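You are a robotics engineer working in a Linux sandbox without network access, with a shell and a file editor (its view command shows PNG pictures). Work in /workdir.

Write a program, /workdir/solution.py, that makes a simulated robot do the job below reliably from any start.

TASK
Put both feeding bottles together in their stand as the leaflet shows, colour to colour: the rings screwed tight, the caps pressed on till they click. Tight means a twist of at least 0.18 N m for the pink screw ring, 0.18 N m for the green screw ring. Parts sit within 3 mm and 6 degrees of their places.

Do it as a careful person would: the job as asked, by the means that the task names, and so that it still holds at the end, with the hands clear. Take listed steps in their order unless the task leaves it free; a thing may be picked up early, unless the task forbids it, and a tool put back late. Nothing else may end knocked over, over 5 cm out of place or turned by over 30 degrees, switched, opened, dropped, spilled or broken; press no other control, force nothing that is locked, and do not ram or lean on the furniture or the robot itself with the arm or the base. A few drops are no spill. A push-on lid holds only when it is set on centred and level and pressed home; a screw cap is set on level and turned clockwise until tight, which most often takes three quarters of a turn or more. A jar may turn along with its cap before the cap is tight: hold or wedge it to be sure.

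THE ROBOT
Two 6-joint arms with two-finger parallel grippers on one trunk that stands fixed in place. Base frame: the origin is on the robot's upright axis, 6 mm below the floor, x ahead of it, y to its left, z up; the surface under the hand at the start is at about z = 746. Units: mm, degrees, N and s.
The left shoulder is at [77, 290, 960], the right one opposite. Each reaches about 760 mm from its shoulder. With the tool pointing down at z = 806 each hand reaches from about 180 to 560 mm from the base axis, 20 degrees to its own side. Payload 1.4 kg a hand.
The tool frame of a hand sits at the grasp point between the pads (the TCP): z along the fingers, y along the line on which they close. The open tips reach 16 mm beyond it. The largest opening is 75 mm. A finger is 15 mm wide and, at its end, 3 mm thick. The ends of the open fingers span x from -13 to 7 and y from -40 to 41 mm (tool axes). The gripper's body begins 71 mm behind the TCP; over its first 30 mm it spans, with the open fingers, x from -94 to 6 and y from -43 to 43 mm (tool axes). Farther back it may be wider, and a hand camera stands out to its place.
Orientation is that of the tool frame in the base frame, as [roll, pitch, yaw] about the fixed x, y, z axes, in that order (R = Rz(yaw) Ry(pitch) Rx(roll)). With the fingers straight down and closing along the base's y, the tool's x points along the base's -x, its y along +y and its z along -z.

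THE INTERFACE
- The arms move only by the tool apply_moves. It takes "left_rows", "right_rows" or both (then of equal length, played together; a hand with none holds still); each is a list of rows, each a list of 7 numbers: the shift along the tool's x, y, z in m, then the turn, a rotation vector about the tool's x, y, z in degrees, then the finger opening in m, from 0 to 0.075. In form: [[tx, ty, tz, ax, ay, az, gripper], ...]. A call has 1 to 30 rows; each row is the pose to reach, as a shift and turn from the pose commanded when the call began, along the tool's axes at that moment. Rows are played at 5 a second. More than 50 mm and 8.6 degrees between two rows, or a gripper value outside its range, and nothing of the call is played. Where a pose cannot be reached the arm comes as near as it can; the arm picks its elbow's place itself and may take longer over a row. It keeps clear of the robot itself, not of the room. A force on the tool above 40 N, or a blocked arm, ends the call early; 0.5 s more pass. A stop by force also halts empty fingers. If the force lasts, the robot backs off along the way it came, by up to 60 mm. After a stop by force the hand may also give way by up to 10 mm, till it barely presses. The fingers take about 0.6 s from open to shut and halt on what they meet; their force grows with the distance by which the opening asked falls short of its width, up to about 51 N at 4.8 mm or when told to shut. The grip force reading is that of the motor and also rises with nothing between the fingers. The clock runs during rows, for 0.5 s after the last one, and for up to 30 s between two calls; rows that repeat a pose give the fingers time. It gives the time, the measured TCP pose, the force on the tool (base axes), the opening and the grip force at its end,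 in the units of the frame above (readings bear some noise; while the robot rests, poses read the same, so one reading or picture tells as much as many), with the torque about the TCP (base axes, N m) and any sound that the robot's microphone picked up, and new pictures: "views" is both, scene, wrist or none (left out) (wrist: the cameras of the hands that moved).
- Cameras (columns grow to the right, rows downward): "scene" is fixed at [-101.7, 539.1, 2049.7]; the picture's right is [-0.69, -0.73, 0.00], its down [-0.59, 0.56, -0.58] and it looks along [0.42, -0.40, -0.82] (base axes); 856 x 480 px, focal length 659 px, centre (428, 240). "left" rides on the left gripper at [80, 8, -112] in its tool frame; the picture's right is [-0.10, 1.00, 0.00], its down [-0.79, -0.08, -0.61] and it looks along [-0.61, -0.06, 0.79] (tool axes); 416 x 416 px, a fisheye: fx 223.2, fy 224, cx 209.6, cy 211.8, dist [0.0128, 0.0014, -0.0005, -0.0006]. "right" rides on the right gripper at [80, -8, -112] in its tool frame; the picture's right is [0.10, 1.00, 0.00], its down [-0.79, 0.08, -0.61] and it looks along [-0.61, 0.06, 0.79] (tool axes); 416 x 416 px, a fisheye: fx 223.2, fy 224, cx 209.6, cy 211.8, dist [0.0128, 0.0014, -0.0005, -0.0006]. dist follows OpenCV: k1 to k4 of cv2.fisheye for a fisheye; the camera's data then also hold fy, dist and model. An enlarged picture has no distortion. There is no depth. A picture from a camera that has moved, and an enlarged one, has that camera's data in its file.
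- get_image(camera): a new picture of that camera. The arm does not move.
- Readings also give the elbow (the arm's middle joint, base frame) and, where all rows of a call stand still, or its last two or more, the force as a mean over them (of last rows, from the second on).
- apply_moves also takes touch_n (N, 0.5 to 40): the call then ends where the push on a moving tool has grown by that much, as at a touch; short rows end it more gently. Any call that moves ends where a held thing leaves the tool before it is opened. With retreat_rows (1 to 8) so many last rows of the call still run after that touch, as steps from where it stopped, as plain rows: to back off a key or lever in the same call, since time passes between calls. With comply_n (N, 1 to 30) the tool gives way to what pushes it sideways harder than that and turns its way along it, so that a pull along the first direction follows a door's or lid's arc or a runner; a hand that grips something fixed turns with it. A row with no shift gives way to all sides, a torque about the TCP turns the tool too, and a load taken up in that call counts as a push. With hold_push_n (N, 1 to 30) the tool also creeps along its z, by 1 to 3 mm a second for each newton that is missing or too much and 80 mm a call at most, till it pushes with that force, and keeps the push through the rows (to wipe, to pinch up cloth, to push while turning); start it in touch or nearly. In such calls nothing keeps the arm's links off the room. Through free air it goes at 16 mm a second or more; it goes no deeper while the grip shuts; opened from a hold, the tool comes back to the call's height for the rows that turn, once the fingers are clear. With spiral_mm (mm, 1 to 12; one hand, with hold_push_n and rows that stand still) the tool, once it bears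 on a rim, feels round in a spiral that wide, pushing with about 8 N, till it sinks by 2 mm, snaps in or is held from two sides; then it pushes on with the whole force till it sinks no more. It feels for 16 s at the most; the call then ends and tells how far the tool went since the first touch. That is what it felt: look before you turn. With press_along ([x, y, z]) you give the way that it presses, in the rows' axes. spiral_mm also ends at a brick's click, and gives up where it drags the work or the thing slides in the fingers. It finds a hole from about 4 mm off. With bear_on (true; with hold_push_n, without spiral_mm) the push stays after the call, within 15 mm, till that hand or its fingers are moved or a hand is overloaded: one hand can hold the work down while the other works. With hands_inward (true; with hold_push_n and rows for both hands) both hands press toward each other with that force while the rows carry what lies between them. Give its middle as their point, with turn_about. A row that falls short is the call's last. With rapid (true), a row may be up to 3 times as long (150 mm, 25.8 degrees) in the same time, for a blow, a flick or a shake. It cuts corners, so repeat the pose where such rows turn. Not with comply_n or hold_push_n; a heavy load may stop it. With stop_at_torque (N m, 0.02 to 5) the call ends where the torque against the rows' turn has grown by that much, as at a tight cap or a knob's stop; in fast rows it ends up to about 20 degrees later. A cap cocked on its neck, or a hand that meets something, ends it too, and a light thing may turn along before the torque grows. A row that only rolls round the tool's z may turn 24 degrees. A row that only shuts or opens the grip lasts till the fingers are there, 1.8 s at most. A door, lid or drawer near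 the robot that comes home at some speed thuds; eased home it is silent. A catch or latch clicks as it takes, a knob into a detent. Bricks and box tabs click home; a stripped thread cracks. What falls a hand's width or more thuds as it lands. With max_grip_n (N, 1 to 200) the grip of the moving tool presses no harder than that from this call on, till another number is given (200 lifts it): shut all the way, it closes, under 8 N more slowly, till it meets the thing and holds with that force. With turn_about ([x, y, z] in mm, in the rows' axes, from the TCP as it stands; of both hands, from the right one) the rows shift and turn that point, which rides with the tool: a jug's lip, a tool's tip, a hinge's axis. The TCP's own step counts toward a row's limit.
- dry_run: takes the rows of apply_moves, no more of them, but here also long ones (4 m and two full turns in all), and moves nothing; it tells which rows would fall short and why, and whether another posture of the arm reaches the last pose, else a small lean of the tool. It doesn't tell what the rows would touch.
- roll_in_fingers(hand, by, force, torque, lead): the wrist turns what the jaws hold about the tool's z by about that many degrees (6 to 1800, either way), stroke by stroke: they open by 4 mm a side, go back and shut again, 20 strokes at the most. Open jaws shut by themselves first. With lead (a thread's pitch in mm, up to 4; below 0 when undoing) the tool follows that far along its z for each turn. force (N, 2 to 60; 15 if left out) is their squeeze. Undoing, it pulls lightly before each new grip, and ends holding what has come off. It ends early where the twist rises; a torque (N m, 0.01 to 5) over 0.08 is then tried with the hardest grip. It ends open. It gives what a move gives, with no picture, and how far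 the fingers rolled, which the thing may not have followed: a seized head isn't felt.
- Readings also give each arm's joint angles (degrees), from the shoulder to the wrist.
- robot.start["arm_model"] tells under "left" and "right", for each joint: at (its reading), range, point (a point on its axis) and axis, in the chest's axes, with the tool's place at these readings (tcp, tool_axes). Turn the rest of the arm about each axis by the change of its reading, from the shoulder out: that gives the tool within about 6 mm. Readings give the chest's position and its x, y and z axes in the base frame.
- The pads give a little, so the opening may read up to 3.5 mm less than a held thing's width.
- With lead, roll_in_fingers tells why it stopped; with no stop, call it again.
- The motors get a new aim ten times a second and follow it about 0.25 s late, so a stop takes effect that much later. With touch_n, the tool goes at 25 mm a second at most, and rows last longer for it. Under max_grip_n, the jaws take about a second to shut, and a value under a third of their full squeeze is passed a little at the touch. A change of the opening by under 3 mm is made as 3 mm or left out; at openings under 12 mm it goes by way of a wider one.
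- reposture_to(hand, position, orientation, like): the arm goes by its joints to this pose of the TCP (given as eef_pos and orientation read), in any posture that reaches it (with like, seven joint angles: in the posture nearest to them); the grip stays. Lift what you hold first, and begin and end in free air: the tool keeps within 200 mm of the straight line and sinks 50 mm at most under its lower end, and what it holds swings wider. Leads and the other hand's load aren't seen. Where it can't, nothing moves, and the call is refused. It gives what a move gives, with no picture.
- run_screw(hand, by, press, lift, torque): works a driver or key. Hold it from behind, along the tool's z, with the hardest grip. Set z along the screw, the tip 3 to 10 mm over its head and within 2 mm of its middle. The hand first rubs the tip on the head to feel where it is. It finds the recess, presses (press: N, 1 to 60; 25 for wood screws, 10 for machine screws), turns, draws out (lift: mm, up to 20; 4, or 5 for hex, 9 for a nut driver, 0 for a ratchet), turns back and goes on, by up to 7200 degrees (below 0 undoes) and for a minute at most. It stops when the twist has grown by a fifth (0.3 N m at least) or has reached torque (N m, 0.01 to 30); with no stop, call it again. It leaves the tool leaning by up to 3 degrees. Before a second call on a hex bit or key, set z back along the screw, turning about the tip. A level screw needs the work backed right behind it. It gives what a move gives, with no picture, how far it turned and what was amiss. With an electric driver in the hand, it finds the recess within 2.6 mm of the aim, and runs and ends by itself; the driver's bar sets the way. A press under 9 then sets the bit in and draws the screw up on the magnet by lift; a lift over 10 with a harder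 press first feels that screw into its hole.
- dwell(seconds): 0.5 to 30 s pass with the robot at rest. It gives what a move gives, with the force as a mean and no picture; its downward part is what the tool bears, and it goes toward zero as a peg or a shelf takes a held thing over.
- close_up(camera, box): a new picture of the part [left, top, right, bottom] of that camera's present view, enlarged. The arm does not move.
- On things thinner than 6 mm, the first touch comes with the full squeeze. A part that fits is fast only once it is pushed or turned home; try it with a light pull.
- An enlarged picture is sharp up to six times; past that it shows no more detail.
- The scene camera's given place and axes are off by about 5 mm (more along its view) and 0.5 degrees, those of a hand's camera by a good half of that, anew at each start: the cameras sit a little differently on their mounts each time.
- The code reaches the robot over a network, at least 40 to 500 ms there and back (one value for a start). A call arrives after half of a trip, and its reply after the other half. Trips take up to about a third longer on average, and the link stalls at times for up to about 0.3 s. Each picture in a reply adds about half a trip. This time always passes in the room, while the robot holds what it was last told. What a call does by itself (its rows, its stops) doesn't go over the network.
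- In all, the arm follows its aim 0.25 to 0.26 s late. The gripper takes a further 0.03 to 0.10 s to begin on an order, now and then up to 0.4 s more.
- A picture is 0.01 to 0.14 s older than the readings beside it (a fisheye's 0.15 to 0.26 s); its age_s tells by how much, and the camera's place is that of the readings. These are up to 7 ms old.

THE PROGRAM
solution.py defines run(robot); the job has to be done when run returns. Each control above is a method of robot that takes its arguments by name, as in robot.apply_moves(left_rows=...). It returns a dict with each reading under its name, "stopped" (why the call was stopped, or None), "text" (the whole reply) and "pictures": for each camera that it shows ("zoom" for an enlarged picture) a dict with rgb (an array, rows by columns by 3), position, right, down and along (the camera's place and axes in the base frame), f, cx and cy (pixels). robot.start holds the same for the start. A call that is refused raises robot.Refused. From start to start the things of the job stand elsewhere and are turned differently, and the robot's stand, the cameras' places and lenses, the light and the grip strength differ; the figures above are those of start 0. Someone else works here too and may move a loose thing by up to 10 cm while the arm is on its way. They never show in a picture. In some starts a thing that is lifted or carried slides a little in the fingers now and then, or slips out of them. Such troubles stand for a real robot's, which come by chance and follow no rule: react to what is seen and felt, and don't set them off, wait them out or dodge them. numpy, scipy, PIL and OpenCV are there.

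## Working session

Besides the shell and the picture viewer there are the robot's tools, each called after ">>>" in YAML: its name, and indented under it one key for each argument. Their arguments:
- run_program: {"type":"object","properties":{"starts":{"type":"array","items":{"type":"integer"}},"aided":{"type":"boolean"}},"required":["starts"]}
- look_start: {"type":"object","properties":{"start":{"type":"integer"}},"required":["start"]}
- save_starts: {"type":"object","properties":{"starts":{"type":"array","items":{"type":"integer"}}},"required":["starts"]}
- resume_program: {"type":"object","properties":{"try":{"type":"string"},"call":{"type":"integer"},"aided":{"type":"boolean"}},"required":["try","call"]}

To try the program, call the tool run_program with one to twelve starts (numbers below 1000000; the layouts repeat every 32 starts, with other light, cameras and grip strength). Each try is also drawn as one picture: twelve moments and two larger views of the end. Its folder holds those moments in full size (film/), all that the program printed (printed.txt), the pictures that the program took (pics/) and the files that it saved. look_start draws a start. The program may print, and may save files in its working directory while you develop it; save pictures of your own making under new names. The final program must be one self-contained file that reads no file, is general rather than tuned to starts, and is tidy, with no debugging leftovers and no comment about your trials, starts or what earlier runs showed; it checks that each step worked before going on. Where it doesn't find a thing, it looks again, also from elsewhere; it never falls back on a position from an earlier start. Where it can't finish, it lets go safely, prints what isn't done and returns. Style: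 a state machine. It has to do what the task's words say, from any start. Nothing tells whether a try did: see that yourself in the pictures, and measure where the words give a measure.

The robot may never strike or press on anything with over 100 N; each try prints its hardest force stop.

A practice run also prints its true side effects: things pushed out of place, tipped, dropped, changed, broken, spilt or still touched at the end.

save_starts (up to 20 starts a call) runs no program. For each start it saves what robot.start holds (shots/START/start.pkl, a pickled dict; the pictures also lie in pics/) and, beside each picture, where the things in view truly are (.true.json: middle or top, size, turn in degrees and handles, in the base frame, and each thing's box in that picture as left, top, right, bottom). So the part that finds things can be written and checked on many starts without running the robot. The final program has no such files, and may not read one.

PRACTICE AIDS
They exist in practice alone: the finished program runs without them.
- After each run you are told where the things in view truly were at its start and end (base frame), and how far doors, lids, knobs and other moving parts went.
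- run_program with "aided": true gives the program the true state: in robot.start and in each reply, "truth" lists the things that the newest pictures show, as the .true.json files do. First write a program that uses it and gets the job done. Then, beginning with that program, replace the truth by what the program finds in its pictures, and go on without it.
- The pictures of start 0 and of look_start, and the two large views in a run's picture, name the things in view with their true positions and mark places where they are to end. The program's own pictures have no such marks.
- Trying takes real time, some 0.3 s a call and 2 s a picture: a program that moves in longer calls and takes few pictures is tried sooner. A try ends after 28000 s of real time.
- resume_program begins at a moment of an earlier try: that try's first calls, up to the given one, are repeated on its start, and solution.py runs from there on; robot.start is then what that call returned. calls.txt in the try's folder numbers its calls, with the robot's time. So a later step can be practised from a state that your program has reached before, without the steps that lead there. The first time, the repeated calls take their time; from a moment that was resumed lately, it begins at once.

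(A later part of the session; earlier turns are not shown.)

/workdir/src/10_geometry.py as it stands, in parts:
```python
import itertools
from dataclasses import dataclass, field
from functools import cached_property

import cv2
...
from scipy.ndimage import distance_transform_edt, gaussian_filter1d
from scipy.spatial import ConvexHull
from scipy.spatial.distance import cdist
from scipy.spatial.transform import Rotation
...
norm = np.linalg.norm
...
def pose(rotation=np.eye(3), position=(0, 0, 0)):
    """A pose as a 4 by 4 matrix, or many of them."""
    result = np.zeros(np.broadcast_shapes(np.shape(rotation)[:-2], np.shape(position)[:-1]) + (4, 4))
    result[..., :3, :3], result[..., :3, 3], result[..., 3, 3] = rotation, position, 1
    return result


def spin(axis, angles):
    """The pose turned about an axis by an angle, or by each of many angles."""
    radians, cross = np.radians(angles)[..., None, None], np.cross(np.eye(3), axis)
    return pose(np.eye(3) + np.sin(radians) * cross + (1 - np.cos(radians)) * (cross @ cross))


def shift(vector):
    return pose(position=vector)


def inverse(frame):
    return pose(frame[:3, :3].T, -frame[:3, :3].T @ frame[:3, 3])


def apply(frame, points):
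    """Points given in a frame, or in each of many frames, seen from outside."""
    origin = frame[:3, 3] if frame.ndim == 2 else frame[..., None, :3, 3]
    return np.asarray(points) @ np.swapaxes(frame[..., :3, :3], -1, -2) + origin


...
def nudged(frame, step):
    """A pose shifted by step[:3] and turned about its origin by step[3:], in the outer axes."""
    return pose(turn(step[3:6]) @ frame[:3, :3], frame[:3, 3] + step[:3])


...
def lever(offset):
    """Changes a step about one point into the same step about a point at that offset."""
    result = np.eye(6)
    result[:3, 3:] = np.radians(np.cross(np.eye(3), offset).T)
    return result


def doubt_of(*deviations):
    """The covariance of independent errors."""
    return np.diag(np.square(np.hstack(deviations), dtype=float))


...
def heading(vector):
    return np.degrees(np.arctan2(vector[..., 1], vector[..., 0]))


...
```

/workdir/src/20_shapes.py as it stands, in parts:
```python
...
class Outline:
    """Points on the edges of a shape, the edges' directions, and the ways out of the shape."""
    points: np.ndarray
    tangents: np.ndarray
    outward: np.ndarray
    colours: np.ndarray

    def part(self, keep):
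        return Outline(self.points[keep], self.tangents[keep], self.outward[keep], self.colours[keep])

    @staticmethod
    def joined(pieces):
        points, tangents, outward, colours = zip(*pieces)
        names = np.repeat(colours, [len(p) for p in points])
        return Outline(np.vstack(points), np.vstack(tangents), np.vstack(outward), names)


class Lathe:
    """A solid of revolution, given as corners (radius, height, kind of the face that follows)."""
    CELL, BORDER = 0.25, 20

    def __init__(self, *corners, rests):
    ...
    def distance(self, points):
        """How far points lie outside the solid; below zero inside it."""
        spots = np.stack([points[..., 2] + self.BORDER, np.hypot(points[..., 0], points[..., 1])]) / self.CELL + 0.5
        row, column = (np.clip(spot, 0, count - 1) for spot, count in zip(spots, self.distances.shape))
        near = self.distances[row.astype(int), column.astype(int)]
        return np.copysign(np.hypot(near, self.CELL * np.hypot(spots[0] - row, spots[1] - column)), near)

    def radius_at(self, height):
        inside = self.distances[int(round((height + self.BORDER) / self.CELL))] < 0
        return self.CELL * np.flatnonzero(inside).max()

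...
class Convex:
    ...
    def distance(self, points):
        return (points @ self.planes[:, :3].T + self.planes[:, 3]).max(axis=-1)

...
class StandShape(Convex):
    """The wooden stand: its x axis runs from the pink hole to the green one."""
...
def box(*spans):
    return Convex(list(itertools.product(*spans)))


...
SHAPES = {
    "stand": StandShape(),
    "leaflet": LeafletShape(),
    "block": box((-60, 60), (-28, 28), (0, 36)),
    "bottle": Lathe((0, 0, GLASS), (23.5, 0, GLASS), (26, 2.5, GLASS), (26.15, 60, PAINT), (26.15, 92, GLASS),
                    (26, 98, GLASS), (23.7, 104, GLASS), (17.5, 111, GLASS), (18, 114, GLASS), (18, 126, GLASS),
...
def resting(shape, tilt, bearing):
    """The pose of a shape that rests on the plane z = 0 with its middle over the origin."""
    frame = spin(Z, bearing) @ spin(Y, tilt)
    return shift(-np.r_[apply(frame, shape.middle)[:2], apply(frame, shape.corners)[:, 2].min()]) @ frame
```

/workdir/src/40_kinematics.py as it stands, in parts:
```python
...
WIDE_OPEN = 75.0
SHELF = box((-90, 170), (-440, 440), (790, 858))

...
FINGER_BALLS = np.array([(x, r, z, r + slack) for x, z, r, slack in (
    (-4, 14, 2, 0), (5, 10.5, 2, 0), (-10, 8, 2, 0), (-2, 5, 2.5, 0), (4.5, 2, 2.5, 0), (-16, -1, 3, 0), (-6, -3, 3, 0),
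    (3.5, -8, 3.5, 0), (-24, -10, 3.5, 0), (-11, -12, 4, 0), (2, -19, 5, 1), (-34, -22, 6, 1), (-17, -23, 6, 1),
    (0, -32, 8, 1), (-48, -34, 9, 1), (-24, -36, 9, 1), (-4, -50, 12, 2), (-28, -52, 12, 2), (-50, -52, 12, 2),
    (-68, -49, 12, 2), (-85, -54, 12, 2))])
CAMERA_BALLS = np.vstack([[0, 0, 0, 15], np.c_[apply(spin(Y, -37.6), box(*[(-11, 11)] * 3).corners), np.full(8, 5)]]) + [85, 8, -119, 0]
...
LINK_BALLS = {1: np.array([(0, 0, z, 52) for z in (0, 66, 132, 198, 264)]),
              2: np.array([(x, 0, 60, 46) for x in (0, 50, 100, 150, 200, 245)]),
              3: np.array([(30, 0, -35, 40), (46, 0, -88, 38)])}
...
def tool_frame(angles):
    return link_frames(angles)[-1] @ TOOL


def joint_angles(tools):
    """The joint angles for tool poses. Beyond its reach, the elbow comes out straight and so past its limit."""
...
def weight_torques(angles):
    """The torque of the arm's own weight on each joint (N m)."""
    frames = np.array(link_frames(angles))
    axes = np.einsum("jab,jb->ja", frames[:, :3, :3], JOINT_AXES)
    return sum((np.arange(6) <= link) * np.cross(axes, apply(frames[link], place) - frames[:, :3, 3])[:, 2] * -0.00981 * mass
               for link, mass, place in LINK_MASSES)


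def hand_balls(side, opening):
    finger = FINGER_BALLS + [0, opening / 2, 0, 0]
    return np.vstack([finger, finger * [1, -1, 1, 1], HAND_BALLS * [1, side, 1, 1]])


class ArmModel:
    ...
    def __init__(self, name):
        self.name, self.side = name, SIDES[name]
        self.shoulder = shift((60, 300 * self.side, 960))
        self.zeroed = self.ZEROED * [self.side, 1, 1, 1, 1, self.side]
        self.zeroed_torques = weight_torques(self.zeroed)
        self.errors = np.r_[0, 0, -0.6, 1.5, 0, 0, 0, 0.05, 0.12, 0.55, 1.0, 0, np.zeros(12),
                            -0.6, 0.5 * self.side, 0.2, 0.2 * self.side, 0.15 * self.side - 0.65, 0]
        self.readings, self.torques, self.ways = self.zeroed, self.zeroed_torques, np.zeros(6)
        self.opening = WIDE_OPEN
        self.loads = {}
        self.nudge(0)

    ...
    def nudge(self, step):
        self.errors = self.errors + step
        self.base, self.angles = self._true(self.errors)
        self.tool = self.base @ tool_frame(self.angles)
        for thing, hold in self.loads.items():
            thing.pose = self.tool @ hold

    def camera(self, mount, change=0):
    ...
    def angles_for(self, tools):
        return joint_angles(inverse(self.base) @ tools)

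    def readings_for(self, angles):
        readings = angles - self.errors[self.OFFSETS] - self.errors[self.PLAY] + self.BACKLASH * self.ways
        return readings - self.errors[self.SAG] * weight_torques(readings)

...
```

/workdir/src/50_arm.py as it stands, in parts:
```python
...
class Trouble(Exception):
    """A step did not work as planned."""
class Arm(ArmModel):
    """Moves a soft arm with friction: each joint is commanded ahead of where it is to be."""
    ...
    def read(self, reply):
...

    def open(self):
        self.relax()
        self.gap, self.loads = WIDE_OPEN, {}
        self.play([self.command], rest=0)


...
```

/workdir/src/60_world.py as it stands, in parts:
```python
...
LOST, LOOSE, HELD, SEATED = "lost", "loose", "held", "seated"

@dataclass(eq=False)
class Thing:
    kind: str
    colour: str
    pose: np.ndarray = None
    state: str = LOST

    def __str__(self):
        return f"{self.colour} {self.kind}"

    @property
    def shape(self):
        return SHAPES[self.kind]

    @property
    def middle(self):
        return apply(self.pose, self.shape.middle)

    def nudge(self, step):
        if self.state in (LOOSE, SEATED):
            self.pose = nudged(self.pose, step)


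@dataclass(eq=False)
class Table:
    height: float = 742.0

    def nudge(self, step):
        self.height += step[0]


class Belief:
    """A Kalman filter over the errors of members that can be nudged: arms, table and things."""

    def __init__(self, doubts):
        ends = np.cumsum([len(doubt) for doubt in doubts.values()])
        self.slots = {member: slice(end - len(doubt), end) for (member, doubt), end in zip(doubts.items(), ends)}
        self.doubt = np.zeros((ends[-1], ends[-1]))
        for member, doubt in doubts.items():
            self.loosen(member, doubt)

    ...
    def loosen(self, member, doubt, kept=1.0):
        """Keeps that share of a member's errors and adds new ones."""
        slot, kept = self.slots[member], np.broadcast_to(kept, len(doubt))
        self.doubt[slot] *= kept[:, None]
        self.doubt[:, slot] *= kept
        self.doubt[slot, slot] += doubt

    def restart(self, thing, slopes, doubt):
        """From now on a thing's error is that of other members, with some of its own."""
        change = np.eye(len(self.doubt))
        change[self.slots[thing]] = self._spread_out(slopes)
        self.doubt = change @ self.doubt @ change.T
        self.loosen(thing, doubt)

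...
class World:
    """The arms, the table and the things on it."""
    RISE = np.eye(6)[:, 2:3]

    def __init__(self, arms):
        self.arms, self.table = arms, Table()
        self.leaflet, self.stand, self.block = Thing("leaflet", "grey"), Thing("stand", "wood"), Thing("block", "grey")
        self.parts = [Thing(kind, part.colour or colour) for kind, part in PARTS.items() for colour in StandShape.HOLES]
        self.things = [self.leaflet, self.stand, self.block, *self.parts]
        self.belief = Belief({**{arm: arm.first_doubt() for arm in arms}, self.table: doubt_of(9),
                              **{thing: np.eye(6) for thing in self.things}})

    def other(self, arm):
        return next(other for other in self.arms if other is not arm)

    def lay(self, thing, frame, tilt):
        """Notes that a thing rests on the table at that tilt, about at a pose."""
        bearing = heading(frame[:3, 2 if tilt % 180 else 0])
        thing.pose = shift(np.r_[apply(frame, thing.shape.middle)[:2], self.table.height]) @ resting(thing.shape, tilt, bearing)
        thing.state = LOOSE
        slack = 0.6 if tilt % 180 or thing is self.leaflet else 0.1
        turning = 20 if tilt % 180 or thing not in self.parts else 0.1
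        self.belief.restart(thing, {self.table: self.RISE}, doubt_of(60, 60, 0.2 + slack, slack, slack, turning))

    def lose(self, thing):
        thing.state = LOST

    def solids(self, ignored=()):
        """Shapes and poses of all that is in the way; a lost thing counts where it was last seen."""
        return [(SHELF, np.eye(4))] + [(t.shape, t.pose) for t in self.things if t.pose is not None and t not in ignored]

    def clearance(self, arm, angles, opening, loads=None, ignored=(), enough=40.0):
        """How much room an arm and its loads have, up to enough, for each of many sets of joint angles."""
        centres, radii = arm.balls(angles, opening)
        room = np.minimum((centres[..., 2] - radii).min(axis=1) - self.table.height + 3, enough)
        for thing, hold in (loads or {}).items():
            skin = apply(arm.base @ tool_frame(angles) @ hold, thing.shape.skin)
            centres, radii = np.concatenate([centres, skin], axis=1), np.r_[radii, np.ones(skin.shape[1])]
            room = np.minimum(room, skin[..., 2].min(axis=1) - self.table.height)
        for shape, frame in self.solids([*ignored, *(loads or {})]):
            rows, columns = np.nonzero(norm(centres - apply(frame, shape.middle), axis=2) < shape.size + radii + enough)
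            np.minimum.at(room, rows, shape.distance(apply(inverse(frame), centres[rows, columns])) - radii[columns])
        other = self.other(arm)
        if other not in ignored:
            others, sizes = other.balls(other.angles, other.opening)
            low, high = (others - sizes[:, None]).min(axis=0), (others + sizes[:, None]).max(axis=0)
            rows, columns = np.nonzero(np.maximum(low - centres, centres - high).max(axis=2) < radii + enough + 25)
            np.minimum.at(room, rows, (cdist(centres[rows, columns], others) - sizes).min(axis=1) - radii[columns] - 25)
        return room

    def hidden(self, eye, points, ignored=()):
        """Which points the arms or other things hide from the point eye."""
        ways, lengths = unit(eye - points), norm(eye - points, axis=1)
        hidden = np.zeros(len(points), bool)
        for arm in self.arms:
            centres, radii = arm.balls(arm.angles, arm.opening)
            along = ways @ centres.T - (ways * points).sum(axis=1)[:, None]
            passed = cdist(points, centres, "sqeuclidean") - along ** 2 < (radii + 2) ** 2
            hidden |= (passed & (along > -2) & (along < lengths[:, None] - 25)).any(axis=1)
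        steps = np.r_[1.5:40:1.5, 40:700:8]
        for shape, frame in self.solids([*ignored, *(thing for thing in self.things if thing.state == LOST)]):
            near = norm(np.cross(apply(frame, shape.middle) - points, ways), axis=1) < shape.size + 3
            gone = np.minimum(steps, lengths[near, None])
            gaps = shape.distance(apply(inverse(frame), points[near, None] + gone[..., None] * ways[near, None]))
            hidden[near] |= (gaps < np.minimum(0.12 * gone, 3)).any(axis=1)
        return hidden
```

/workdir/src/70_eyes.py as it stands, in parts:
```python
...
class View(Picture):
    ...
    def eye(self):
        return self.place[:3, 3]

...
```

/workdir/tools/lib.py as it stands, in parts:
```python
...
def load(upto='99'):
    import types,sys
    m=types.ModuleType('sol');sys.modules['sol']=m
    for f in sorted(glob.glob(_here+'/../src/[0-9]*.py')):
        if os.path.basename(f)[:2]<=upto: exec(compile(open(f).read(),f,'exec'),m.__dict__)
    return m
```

```bash
cd /workdir && python3 - <<'EOF'
import re
def sub(path, old, new):
    s=open(path).read(); assert old in s, (path, old[:60]); open(path,'w').write(s.replace(old,new))
sub('src/10_geometry.py','''from dataclasses import dataclass, field
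''','''from dataclasses import dataclass, field
from enum import Enum, auto
''')
sub('src/10_geometry.py','''from scipy.spatial import ConvexHull
''','''from scipy.sparse.csgraph import dijkstra
from scipy.spatial import ConvexHull
''')
sub('src/40_kinematics.py','SHELF = box((-90, 170), (-440, 440), (790, 858))','SHELF = box((-90, 182), (-450, 450), (740, 870))')
sub('src/40_kinematics.py','''        self.loads = {}
''','''        self.load, self.hold = None, np.eye(4)
''')
sub('src/40_kinematics.py','''        for thing, hold in self.loads.items():
            thing.pose = self.tool @ hold
''','''        if self.load:
            self.load.move(self.tool @ self.hold)
''')
sub('src/50_arm.py','''        self.gap, self.loads = WIDE_OPEN, {}
''','''        self.gap = gap
''')
sub('src/50_arm.py','def open(self):','def open(self, gap):')
EOF
cat > src/55_parts.py <<'EOF'
# ---------------------------------------------------------------- how the parts are handled

@dataclass
class Part:
    """How a kind of part is held and put on its support, which is the stand or a bottle (mm and N)."""
    colour: str      # None where it has the colour of its bottle
    seat: float      # height of its underside over that of its support once it is in place
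    holds: tuple     # heights on its axis where the pads may take it, the best first
    opening: float   # of the fingers, before and after they hold it
    squeeze: float   # grip force
    hover: float     # height over its seat at which it is clear of its support
    entry: float     # height over its seat at which it has to be lined up well
    release: float   # height over its seat to which it is lowered
    bears: bool      # whether it then bears on its support, or has still to sink into place
    squashes: tuple = (1,)


# In the order of the leaflet.
PARTS = {
    "bottle": Part(None, seat=8, holds=(86, 45), opening=75, squeeze=30, hover=52, entry=34, release=0, bears=True),
    "tube": Part("blue", seat=28, holds=(101, 66), opening=64, squeeze=20, hover=116, entry=24, release=7, bears=False),
    "teat": Part("amber", seat=132, holds=(13,), opening=58, squeeze=6, hover=34, entry=12, release=4, bears=False,
                 squashes=(0.7, 0.78, 0.86, 0.94)),
    "ring": Part(None, seat=113.3, holds=(12.5,), opening=75, squeeze=30, hover=74, entry=27, release=5.5, bears=True),
    "cap": Part(None, seat=130, holds=(19,), opening=75, squeeze=14, hover=58, entry=13, release=3, bears=True,
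                squashes=(0.93, 0.97, 1)),
}


EOF
python3 - <<'EOF'
s=open('/workdir/src/60_world.py').read()
a=s.index('@dataclass(eq=False)\nclass Thing'); b=s.index('@dataclass(eq=False)\nclass Table')
s=s[:a]+'''@dataclass(eq=False)
class Thing:
    """Something on the table. A part that is seated on a bottle is a rider, and the bottle is its carrier."""
    kind: str
    colour: str
    pose: np.ndarray = None
    state: str = LOST
    carrier: "Thing" = None
    riders: list = field(default_factory=list)
    proud: float = 0.0    # how far it stands over its seat
    turned: float = 0.0   # how far it has been screwed
    fast: bool = False    # screwed tight or clicked on

    def __str__(self):
        return f"{self.colour} {self.kind}"

    @property
    def shape(self):
        return SHAPES[self.kind]

    @property
    def part(self):
        return PARTS[self.kind]

    @property
    def middle(self):
        return apply(self.pose, self.shape.middle)

    @property
    def family(self):
        return [self, *self.riders]

    @property
    def slopes(self):
        """How it moves with the errors that the belief keeps."""
        owner = self.carrier or self
        return {owner: lever(self.pose[:3, 3] - owner.pose[:3, 3])}

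    def seat_on(self, support):
        hole = StandShape.HOLES[self.colour] if support.kind == "stand" else 0
        return support.pose @ shift(hole + self.part.seat * Z)

    def move(self, frame):
        self.pose = frame
        for rider in self.riders:
            rider.pose = rider.seat_on(self) @ shift(rider.proud * Z)

    def nudge(self, step):
        if self.state == LOOSE:
            self.move(nudged(self.pose, step))

    def mount(self, bottle):
        self.proud = (inverse(self.seat_on(bottle)) @ self.pose)[2, 3]
        self.state, self.carrier = SEATED, bottle
        bottle.riders.append(self)
        bottle.move(bottle.pose)

    def become(self, state):
        if self.carrier:
            self.carrier.riders.remove(self)
        self.state, self.carrier = state, None


'''+s[b:]
a=s.index('    def lay(self'); b=s.index('    def hidden(self')
s=s[:a]+'''    def lay(self, thing, frame, tilt):
        """Notes that a thing rests on the table at that tilt, about at a pose."""
        bearing = heading(frame[:3, 2 if tilt % 180 else 0])
        thing.become(LOOSE)
        thing.move(shift(np.r_[apply(frame, thing.shape.middle)[:2], self.table.height]) @ resting(thing.shape, tilt, bearing))
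        thing.turned, thing.fast = 0.0, False
        slack = 0.6 if tilt % 180 or thing is self.leaflet else 0.1
        turning = 20 if tilt % 180 or thing not in self.parts else 0.1
        self.belief.restart(thing, {self.table: self.RISE}, doubt_of(60, 60, 0.2 + slack, slack, slack, turning))

    def put(self, thing, frame, doubt):
        """Notes that a thing is about at a pose."""
        thing.become(LOOSE)
        thing.move(frame)
        self.belief.restart(thing, {self.table: self.RISE}, doubt)

    def stir(self, thing):
        """Notes that a thing may have slid or rolled a little."""
        upright = thing in self.parts and thing.pose[2, 2] > 0.9
        self.belief.loosen(thing, doubt_of(2.5, 2.5, 0, 0, 0, 0 if upright else 2))

    def solids(self, ignored=()):
        """Shapes and poses of all that is in the way; a lost thing counts where it was last seen."""
        return [(SHELF, np.eye(4))] + [(t.shape, t.pose) for t in self.things if t.pose is not None and t not in ignored]

    def gaps(self, arm, angles, opening, ignored=(), laden=False):
        """The room between an arm and each obstacle (columns), for many sets of joint angles (rows)."""
        centres, radii = arm.balls(angles, opening)
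        heights = (centres[..., 2] - radii - self.table.height) * np.where(radii < 4, self.FINGERTIP_LICENCE, 1)
        gaps = [heights.min(axis=1), arm.own_gap(centres, radii)]
        if laden:
            skin = np.vstack([apply(inverse(arm.tool) @ thing.pose, thing.shape.skin) for thing in arm.load.family])
            skin, ignored = apply(arm.base @ tool_frame(angles), skin), [*ignored, *arm.load.family]
            centres, radii = np.concatenate([centres, skin], axis=1), np.r_[radii, np.ones(skin.shape[1])]
            gaps.append(skin[..., 2].min(axis=1) - self.table.height)

        def gap_to(corners, distance):
            reach = radii[:, None] + self.AMPLE
            rows, columns = np.nonzero(((centres + reach > corners.min(axis=0)) & (centres - reach < corners.max(axis=0))).all(axis=2))
            gap = np.full(len(centres), self.AMPLE)
            if len(rows):
                np.minimum.at(gap, rows, distance(centres[rows, columns]) - radii[columns])
            return gap

        for shape, frame in self.solids(ignored):
            gaps.append(gap_to(apply(frame, shape.corners), lambda points: shape.distance(apply(inverse(frame), points))))
        other = self.other(arm)
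        if other not in ignored:
            others, sizes = other.balls(other.angles, other.opening)
            gaps.append(gap_to(np.vstack([others - 60, others + 60]), lambda points: (cdist(points, others) - sizes).min(axis=1) - 5))
        return np.stack(gaps, axis=1)

'''+s[b:]
s=s.replace('''    RISE = np.eye(6)[:, 2:3]
''','''    RISE = np.eye(6)[:, 2:3]
    AMPLE = 45.0
    # Fingertips have to go near the table, so their room over it counts so many times.
    FINGERTIP_LICENCE = 5
''')
open('/workdir/src/60_world.py','w').write(s)
s=open('/workdir/src/40_kinematics.py').read().rstrip('\n')
s+='''

    @staticmethod
    def own_gap(centres, radii):
        """The room between the camera and the long links of its arm, given the arm's balls."""
        count = len(hand_balls(1, 0))
        camera, links = count - len(CAMERA_BALLS), slice(count, -len(LINK_BALLS[3]))
        return (norm(centres[:, links] - centres[:, [camera]], axis=2) - radii[links]).min(axis=1) - 35


'''
open('/workdir/src/40_kinematics.py','w').write(s)
EOF
cat > src/80_planner.py <<'EOF'
# ---------------------------------------------------------------- planning

PAD = np.array([-1.0, 0, 7])
RISE = 60
SPIN_STEP = 10
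SPINS = spin(Z, np.arange(0, 360, SPIN_STEP))


def grips_at(height, angles):
    """Tool poses in a part's frame: the pads on its axis at that height, the fingers at these angles to the axis."""
    return shift(height * Z) @ spin(Y, 180 - np.asarray(angles)) @ shift(-PAD)


def runs_of(good):
    """For each spin, how far the tool can go on clockwise through good ones."""
    later = np.stack([np.roll(good, count, axis=-1) for count in range(len(SPINS))])
    return SPIN_STEP * (np.cumprod(later, axis=0).sum(axis=0) - 1)


def for_strokes(costs):
    """The costs of spins as the beginnings of screwing strokes."""
    runs = runs_of(costs < costs.min(axis=-1, keepdims=True) + 5)
    return np.where(runs > 0, 0.8 * costs.min(axis=-1, keepdims=True) + 0.2 * costs + 600 / np.maximum(runs, 1), np.inf)


@dataclass
class Move:
    """An arm takes a thing with a grip (the tool's pose in the thing's frame), for its support or for a rest on the table."""
    cost: float
    arm: Arm
    thing: Thing
    grip: np.ndarray
    support: Thing = None
    rest: np.ndarray = None


class Planner:
    """Chooses grips, places and ways that the arms can reach with room to spare."""
    LIMIT_MARGINS = np.array([3, 3, 4, 4, 4, 4])
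    LIMIT_SCALES = np.array([8, 8, 12, 8, 8, 8])
    LEAST_GAP, TRAVEL_GAP = 3, 28
    REGRIP_COST = 5

    def __init__(self, world):
        self.world = world
        self.random = np.random.default_rng(0)
        self.spots = np.zeros((0, 3))

    def note_table(self):
        """The table surely reaches between the things that stand on it."""
        seen = [thing.pose[:2, 3] for thing in self.world.things if thing.state == LOOSE and thing is not self.world.leaflet]
        if len(seen) > 2 and not len(self.spots):
            sides = ConvexHull(seen).equations
            grid = np.mgrid[150:800:20, -700:700:20, 1:2].reshape(3, -1).T
            self.spots = grid[(grid @ sides.T).max(axis=1) < 0] * [1, 1, 0]

    def strain(self, arm, tools, opening, away, ignored=()):
        """The cost of coming straight to each tool pose from that far away; infinite where it can't be done."""
        costs = np.full(tools.shape[:-2], np.inf)
        usable = tools[..., 2, 2] < 0.3
        tools, away = tools[usable], np.broadcast_to(away, usable.shape + (3,))[usable]
        angles = arm.angles_for(shift(np.array([0, 0.25, 0.6, 1])[:, None, None] * away) @ tools)
        leeway = arm.leeway(angles).min(axis=0) - self.LIMIT_MARGINS
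        reached = leeway.min(axis=1) > 0
        usable[usable] = reached
        if reached.any():
            gaps = self.world.gaps(arm, angles[:, reached].reshape(-1, 6), opening, ignored)
            gaps = gaps.reshape(len(angles), reached.sum(), -1).min(axis=0) - self.LEAST_GAP
            tilts = np.degrees(np.arccos(np.minimum(-tools[reached, 2, 2], 1)))
            total = 4 * np.exp(-leeway[reached] / self.LIMIT_SCALES).sum(axis=1) + 8 * np.exp(-gaps / 4).sum(axis=1) + ((tilts - 15) / 35) ** 2
            costs[usable] = np.where(gaps.min(axis=1) > 0, total, np.inf)
        return costs

    def _options(self, thing, frame, grips, rise, ignored):
        """For each arm, grip and spin about its axis, the cost of handling a thing at a pose."""
        tools = frame @ SPINS @ grips[:, None]
        uneven = tools[..., 2, 1] ** 2 / (0.01 if abs(frame[2, 2]) < 0.5 else 0.1)
        costs = np.full((len(self.world.arms), *uneven.shape), np.inf)
        for cost, arm in zip(costs, self.world.arms):
            cost[uneven < 15] = self.strain(arm, tools[uneven < 15], thing.part.opening, rise * Z, [*ignored, *self.world.arms])
        return costs + uneven

    def _grips(self, thing):
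        """The ways to hold a thing in which nothing but the pads touches it, and their costs."""
        grips, costs = [], []
        for rank, height in enumerate(thing.part.holds):
            tools = grips_at(height, np.arange(-175, 180, 10) if thing.pose[2, 2] < 0.9 else np.arange(-40, 75, 5))
            balls = hand_balls(1, 2 * thing.shape.radius_at(height))
            gaps = np.min([member.shape.distance(apply(inverse(member.pose) @ thing.pose @ tools, balls[:, :3])) - balls[:, 3]
                           for member in thing.family], axis=0)
            free = (gaps > np.where(np.arange(len(balls)) < 2 * len(FINGER_BALLS), -2.5, 4)).all(axis=1)
            grips, costs = [*grips, *tools[free]], costs + [3.0 * rank] * free.sum()
        return np.array(grips), np.array(costs)

    def rests(self, thing):
        """Some free poses on the table for a thing."""
        tilts = [0] if thing.pose[2, 2] > 0.9 and 0 in thing.shape.rests else [tilt for tilt in thing.shape.rests if tilt < 180]
        if not len(self.spots):
            return np.zeros((0, 4, 4))
        spots = self.random.choice(self.spots, 1500) + self.world.table.height * Z
        poses = np.array([resting(thing.shape, tilt, 0) for tilt in tilts])
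        frames = shift(spots) @ spin(Z, self.random.uniform(0, 360, len(spots))) @ self.random.choice(poses, len(spots))
        skins = apply(frames, thing.shape.skin)
        room = np.min([shape.distance(apply(inverse(frame), skins)).min(axis=1) for shape, frame in self.world.solids(thing.family)], axis=0)
        return frames[room > 26][:40 if tilts == [0] else 150]

    def transfer(self, thing, support, daring=0.0):
        """The first move on the cheapest way of a thing to its support. The more daring, the more the choice varies."""
        grips, grip_costs = self._grips(thing)
        start = self._options(thing, thing.pose, grips, self.lift_for(thing), ())
        start += daring * self.random.random(start.shape[:2] + (1,))
        end = self._options(thing, thing.seat_on(support), grips, max(RISE, thing.part.hover), thing.family)
        end = (for_strokes(end) if thing.kind == "ring" else end).min(axis=2) + grip_costs
        onward, rests = end[None], []
        if (start.min(axis=2) + end).min() > start.min() + end.min() + self.REGRIP_COST:
            rests = self.rests(thing)
            stops = np.reshape([self._options(thing, rest, grips, RISE, thing.family).min(axis=2) for rest in rests], (-1, *end.shape))
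            for _ in range(3):
                values = (stops + onward.min(axis=0)).min(axis=(1, 2), keepdims=True) + self.REGRIP_COST
                onward = np.concatenate([end[None], stops + grip_costs + values])
        totals = start + onward.min(axis=0)[..., None]
        arm, grip, turned = np.unravel_index(np.argmin(totals), totals.shape)
        move = Move(totals.min(), self.world.arms[arm], thing, SPINS[turned] @ grips[grip], support)
        stop = np.argmin(onward[:, arm, grip])
        if stop:
            move.support, move.rest = None, rests[stop - 1]
        return move

    def lift_for(self, thing):
        """How far a thing has to be lifted straight before it is free."""
        return max(RISE, thing.part.hover) if thing.middle[2] > self.world.table.height + 66 else RISE

    def route(self, arm, goal):
        """Sets of joint angles by way of which an arm gets to a goal with room to spare."""
        ends = np.array([arm.angles, goal])

        def room(angles):
            return self.world.gaps(arm, angles, max(arm.opening, arm.gap), laden=bool(arm.load)).min(axis=1)

        def roomy(angles):
            wanted = (at_ends - 3 + 0.12 * cdist(angles * arm.SWEEP, ends * arm.SWEEP)).min(axis=1)
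            return room(angles) > np.minimum(wanted, self.TRAVEL_GAP)

        at_ends = room(ends)
        shares = np.clip(self.random.uniform(-0.5, 1.5, (300, 1)), 0, 1)
        nodes = ends[0] + shares * (ends[1] - ends[0]) + self.random.normal(size=(300, 6)) * self.random.uniform(1, 6, (300, 1)) ** 2
        nodes = np.vstack([ends, nodes[roomy(nodes) & (arm.leeway(nodes) > self.LIMIT_MARGINS).all(axis=1)]])
        lengths, clear = cdist(nodes * arm.SWEEP, nodes * arm.SWEEP) + 40, set()
        for _ in range(600):
            before, path = dijkstra(lengths, indices=0, return_predecessors=True)[1], [1]
            while path[0] > 0:
                path.insert(0, before[path[0]])
            if path[0] < 0:
                break
            for leg in sorted(set(itertools.pairwise(path)) - clear):
                if roomy(np.linspace(nodes[leg[0]], nodes[leg[1]], int(lengths[leg] / 14))).all():
                    clear.add(leg)
                else:
                    lengths[leg] = np.inf
            if clear.issuperset(itertools.pairwise(path)):
                return nodes[path[1:]]
        raise Trouble(f"there is no free way for the {arm.name} arm")


EOF
cat > tools/plan0.py <<'EOF'
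import sys,pickle,time;sys.path.insert(0,'/workdir/tools');import lib;S=lib.load();from sol import *
np.set_printoptions(suppress=True,precision=0,linewidth=200)
LAY=pickle.load(open('/workdir/shots/layouts.pkl','rb'))
class FA(ArmModel):
    SWEEP=Arm.SWEEP;gap=75
    def goto(s,q): s.readings=s.readings_for(q);s.torques=weight_torques(s.readings);s.nudge(0)
    def park(s): s.goto(joint_angles(spin(Z,45*s.side)@shift((270,0,50))@spin(Y,170)))
def make(n):
    arms=[FA('left'),FA('right')];w=World(arms);w.table.height=LAY[n][0]['foot_top_z'][0]
    for a in arms: a.park()
    for t in LAY[n]:
        th=next(x for x in w.things if x.state==LOST and t['name'].endswith(x.kind) and (x.colour not in ('pink','green') or x.colour in t['name']))
        tilt=82.3 if th.kind=='tube' else 0;b=t.get('head',t['yaw']+(90 if th.kind=='leaflet' else 0))
        w.lay(th,shift(t['centre'])@resting(th.shape,tilt,b),tilt)
    return w
def alpha(m): 
    g=m.grip;return np.degrees(np.arctan2(-g[2,0],-g[2,2]))
def main(n):
    w=make(n);p=Planner(w);p.note_table();t0=time.time();out=[]
    for kind in PARTS:
        todo=[t for t in w.parts if t.kind==kind];free=list(w.parts[:2])
        for _ in range(8):
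            if not todo: break
            ms=[p.transfer(t,s) for t in todo for s in ([w.stand] if kind=='bottle' else [b for b in free if t.part.colour or b.colour==t.colour])]
            m=min(ms,key=lambda m:m.cost)
            if m.cost==np.inf:
                t=todo.pop(0);out.append(f'**{kind} FAIL {t.middle}**');s=w.stand if kind=='bottle' else [b for b in free if t.part.colour or b.colour==t.colour][0]
            else:
                t,s=m.thing,m.support;out.append(f'{kind[:2]}{m.arm.name[0].upper()}{alpha(m):.0f}{"" if s else ">"}:{m.cost:.0f}')
                if not s: t.move(m.rest);continue
                todo.remove(t)
            t.move(t.seat_on(s))
            if kind!='bottle': t.mount(s);free.remove(s)
    print(n,' '.join(out),'%.0fs'%(time.time()-t0),flush=True)
if __name__=='__main__':
    for n in map(int,sys.argv[1:]): main(n)
EOF
export OMP_NUM_THREADS=1 OPENBLAS_NUM_THREADS=1; (python3 tools/plan0.py $(seq 0 15) > /tmp/a.txt 2>&1 &  python3 tools/plan0.py $(seq 16 31) > /tmp/b.txt 2>&1; wait); cat /tmp/a.txt /tmp/b.txt
```

```text
0 boR35:2 boL35:2 tuL85:6 **tube FAIL [796. 297. 758.]** teR25:2 **teat FAIL [640. -29. 766.]** riL40:7 riR40:9 caL30:2 caR35:2 3s
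1 boL35:2 boL35:2 tuL65:4 tuL115>:9 tuL55:3 teL25:2 teL30:3 riL30:7 riR45:11 caL30:2 caR40:3 14s
2 boL35:2 boL55:4 tuL-55:4 **tube FAIL [740. 268. 756.]** teL25:2 teL45:7 riL35:7 riR15>:15 riL40:9 caL30:2 caR50:6 8s
3 boR35:2 boR40:2 tuL115>:9 tuR55:3 tuL125>:10 tuR55:3 teR35:3 teR50:13 riR45:8 riR50:10 caR30:2 caR35:2 21s
4 boL35:2 boR45:3 tuL55:3 tuL-65>:9 tuR55:3 teR30:3 teL35:5 riR45:8 riL45:10 caR30:2 caL40:3 11s
5 boL15:1 boR35:2 tuL65:5 tuL85:8 teL20:2 teR20:2 riR30:6 riR40:7 caR25:2 caL25:2 14s
6 boL35:2 boR35:2 tuL-55:4 tuR-65:6 teL20:2 teL30:3 riL30:7 riR35:7 caR30:2 caR35:2 6s
7 boL15:1 boR35:2 tuL85:10 tuL115>:10 tuL55:3 teR25:2 teL30:3 riL35:8 riL45:8 caR30:2 caR30:2 15s
8 boR15:1 boR40:3 tuL75:5 tuL115>:9 tuL55:3 teL25:2 teR35:3 riL30:6 riR35:7 caR30:2 caR30:2 10s
9 boR35:2 boR40:3 tuL-65>:9 tuR55:3 tuL115>:10 tuL65:4 teR35:4 teL25>:9 teR45:4 riR45:9 riR45:12 caR35:2 caR45:3 24s
10 boR35:2 boR35:2 tuR-45:4 tuL115>:13 tuR55:4 teR25:2 teR35:3 riR30:7 riR40:10 caR25:2 caR35:3 11s
11 boL35:2 boR50:3 tuL105>:9 tuL55:3 tuL-85>:10 tuL-55:4 teR35:3 teL-25:7 riL30:7 riL40:8 caL25:2 caR35:2 17s
12 boR15:2 boR35:2 tuL85:7 **tube FAIL [721. 301. 743.]** teL25:2 teR35:3 riL35:7 riR40:7 caR25:2 caR35:2 9s
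13 boL15:2 boR35:2 tuL65:5 tuL-55:6 teL20:2 teL20:2 riL40:7 riL0:11 caR25:2 caL25:2 3s
14 boR35:2 boL35:2 tuL75:6 tuL-65:7 teL25:2 teR35:3 riR45:9 riR45:13 caR35:2 caR45:4 19s
15 boL35:2 boR35:2 tuL55:3 tuL-65:7 teL25:2 teR35:4 riR30:7 riL30:8 caR30:2 caR25:3 12s
16 boL15:1 boR35:2 tuR-45:3 tuL-55:4 teR20:2 teL20:2 riL30:6 riL35:7 caR25:1 caR30:3 2s
17 boR35:2 boL35:2 tuL65:5 tuL105>:10 tuL65:4 teR30:2 teR45:4 riL35:8 riL45:11 caR30:2 caR40:3 10s
18 boR15:1 boL35:2 tuL55:3 tuL105>:9 tuL55:3 teR20:2 teR25:3 riR35:7 riR30:7 caR20:2 caR25:2 16s
19 boR35:2 boR60:5 tuL85:7 tuL-55>:9 tuR55:3 teR30:3 teR30:3 riR40:8 riL15>:13 riR40:8 caR30:2 caR35:2 19s
20 boR15:2 boR50:3 tuL115>:11 tuR-55:5 tuL135>:17 tuL75:5 teR30:2 teR30:3 riR30:6 riR30:7 caR20:1 caR35:2 21s
21 boL10:1 boR35:2 tuL-65:8 tuL125>:11 tuR55:3 teL20:2 **teat FAIL [172. 118. 752.]** riL25:8 **ring FAIL [228. 158. 744.]** caL25:2 caR30:2 22s
22 boR35:2 boL35:2 tuL-55:4 tuL115>:13 tuR65:4 teR25:2 teR40:4 riR30:7 riR35:8 caR25:2 caL40:3 12s
23 boL35:2 boL35:2 tuL105>:10 tuL55:3 tuL-95>:14 tuL-55:3 teL20:2 teL30:3 riL30:10 riL10:11 caL20:1 caL25:2 23s
24 boR15:1 boR15:2 tuR-45:3 tuR-55:11 teR20:3 teL20>:7 teR25:2 riR40:7 **ring FAIL [727. 202. 761.]** caR25:2 caR40:3 12s
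25 boR15:2 boR35:2 tuL-55:6 **tube FAIL [700. 116. 753.]** teR20:2 teR40:3 riR30:6 riL50:12 caR20:1 caR40:3 6s
26 boR15:2 boL15:2 tuR-55:4 tuR135>:27 tuL-45:3 teR20:3 teR-25>:11 teL20:2 riL25:6 riR40:9 caR25:2 caR35:5 25s
27 boR35:2 boR35:2 tuL105>:11 tuR-45:4 tuL-85>:10 tuL-55:4 teL20:2 teL25:3 riL25:6 riR30:6 caR20:2 caR35:2 19s
28 boR50:3 boL55:4 tuL55:3 tuL125>:11 tuL55:3 teL30:2 teL40:4 riL40:7 riR45:17 caR30:2 caR45:4 7s
29 boL35:2 boR35:2 tuL65:4 tuL95>:8 tuL55:3 teL20:2 teR30:3 riR35:7 riL-25>:13 riL30:6 caR30:2 caR45:4 20s
30 boL15:2 boL15:2 tuL55:3 tuL-45:4 teL20:2 teR30:3 riL30:6 riL25:6 caR30:2 caR30:2 3s
31 boL10:1 boL35:2 tuL-55:4 tuR-105>:13 tuL-45:3 teL35:3 teR50:7 riL30:6 riL30:8 caL35:3 caL-20:5 12s
```

```bash
cd /workdir && sed -i 's/^SHELF = .*/SHELF = box((-90, 170), (-440, 440), (790, 858))/' src/40_kinematics.py && cat > /tmp/t.py <<'EOF'
import sys;sys.path.insert(0,'/workdir/tools');from plan0 import *
w=make(24);p=Planner(w);arm=w.arms[0];t=[t for t in w.parts if t.kind=='ring'][0];print(t.middle,w.block.middle,heading(w.block.pose[:3,0]))
b=heading(t.middle-arm.shoulder[:3,3])
for al in (40,45,50,55):
  for s in (-40,-30,-20,0,20,30,40):
    T=shift(t.pose[:3,3])@spin(Z,b+s)@grips_at(12.5,al);q=arm.angles_for(np.array([T,shift(60*Z)@T]))
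    print(al,s,q,w.gaps(arm,q,75)[0][[0,4]])
for n in (0,2,12,25,26,20):
    w=make(n);arm=w.arms[0]
    for t in w.parts[2:4]:
        d=t.middle-arm.shoulder[:3,3];print(n,norm(d[:2]).round(),((heading(t.pose[:3,2])-heading(d)+180)%360-180).round(),end=' | ')
    print(w.block.middle if w.block.pose is not None else None)
EOF
python3 /tmp/t.py
```

```text
[727. 202. 761.] [617. 203. 767.] -101.0
40 -40 [[ -4.  88. -76. -42. -27. -37.]
 [ -4.  82. -76. -36. -27. -37.]] [11. -5.]
40 -30 [[ -5.  88. -76. -46. -21. -27.]
 [ -5.  82. -76. -40. -21. -27.]] [15.  4.]
40 -20 [[ -6.  88. -76. -49. -14. -17.]
 [ -6.  82. -76. -43. -14. -17.]] [17.  2.]
40 0 [[ -8.  88. -76. -52.  -0.   0.]
 [ -8.  82. -76. -45.  -0.   0.]] [19.  3.]
40 20 [[-11.  88. -76. -49.  14.  18.]
 [-11.  82. -76. -43.  14.  18.]] [17. -0.]
40 30 [[-12.  88. -76. -46.  21.  27.]
 [-12.  82. -76. -40.  21.  27.]] [15. -1.]
40 40 [[-13.  88. -76. -42.  27.  37.]
 [-13.  82. -76. -36.  27.  37.]] [11. -6.]
45 -40 [[ -3.  89. -76. -47. -30. -36.]
 [ -3.  82. -76. -41. -31. -36.]] [16. -1.]
45 -30 [[ -4.  89. -76. -52. -24. -26.]
 [ -4.  83. -76. -45. -24. -26.]] [18.  5.]
45 -20 [[ -5.  83. -63. -62. -16. -17.]
 [ -5.  83. -76. -49. -16. -17.]] [19. -6.]
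45 0 [[ -8.  77. -51. -71.  -0.   0.]
 [ -8.  73. -57. -61.  -0.   0.]] [19. -1.]
45 20 [[-12.  83. -64. -62.  16.  17.]
 [-12.  83. -76. -49.  16.  17.]] [ 19. -13.]
45 30 [[-13.  89. -76. -52.  23.  26.]
 [-13.  83. -76. -45.  23.  26.]] [ 18. -10.]
45 40 [[-14.  89. -76. -47.  30.  36.]
 [-14.  82. -76. -41.  30.  36.]] [15. -3.]
50 -40 [[ -2.  90. -76. -53. -34. -34.]
 [ -2.  84. -76. -46. -34. -34.]] [11.  1.]
50 -30 [[ -3.  81. -56. -69. -26. -24.]
 [ -3.  76. -61. -59. -26. -24.]] [11.  6.]
50 -20 [[ -5.  75. -44. -78. -18. -15.]
 [ -5.  70. -47. -70. -18. -15.]] [11. -5.]
50 0 [[ -8.  72. -37. -84.  -0.   0.]
 [ -8.  66. -39. -76.  -0.   0.]] [11. -1.]
50 20 [[-12.  75. -45. -78.  18.  16.]
 [-12.  70. -47. -69.  18.  16.]] [ 11. -12.]
50 30 [[-14.  81. -57. -68.  26.  25.]
 [-14.  77. -62. -59.  26.  25.]] [ 11. -19.]
50 40 [[-15.  90. -76. -52.  34.  35.]
 [-15.  83. -76. -46.  34.  34.]] [11. -4.]
55 -40 [[ -1.  84. -62. -67. -37. -32.]
 [ -1.  80. -67. -57. -37. -32.]] [-2.  0.]
55 -30 [[ -3.  76. -43. -82. -29. -22.]
 [ -3.  70. -44. -74. -29. -22.]] [-2.  3.]
55 -20 [[ -4.  72. -34. -90. -20. -14.]
 [ -4.  65. -35. -83. -20. -14.]] [-2. -6.]
55 0 [[ -8.  69. -28. -96.  -0.   0.]
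 [ -8.  62. -29. -88.  -0.   0.]] [ -2. -10.]
55 20 [[-13.  72. -34. -90.  19.  15.]
 [-13.  65. -35. -82.  19.  15.]] [ -2. -13.]
55 30 [[-14.  76. -43. -81.  29.  23.]
 [-14.  70. -44. -74.  29.  23.]] [ -2. -18.]
55 40 [[-16.  85. -63. -65.  37.  32.]
 [-16.  81. -69. -56.  37.  32.]] [-2. -3.]
0 412.0 -75.0 | 0 736.0 -108.0 | [620. 244. 764.]
2 405.0 -149.0 | 2 681.0 118.0 | None
12 661.0 -126.0 | 12 336.0 -46.0 | [556. 306. 749.]
25 666.0 -122.0 | 25 455.0 -164.0 | None
26 679.0 -109.0 | 26 661.0 105.0 | [523. 115. 750.]
20 549.0 1.0 | 20 633.0 -31.0 | [593. 201. 762.]
```

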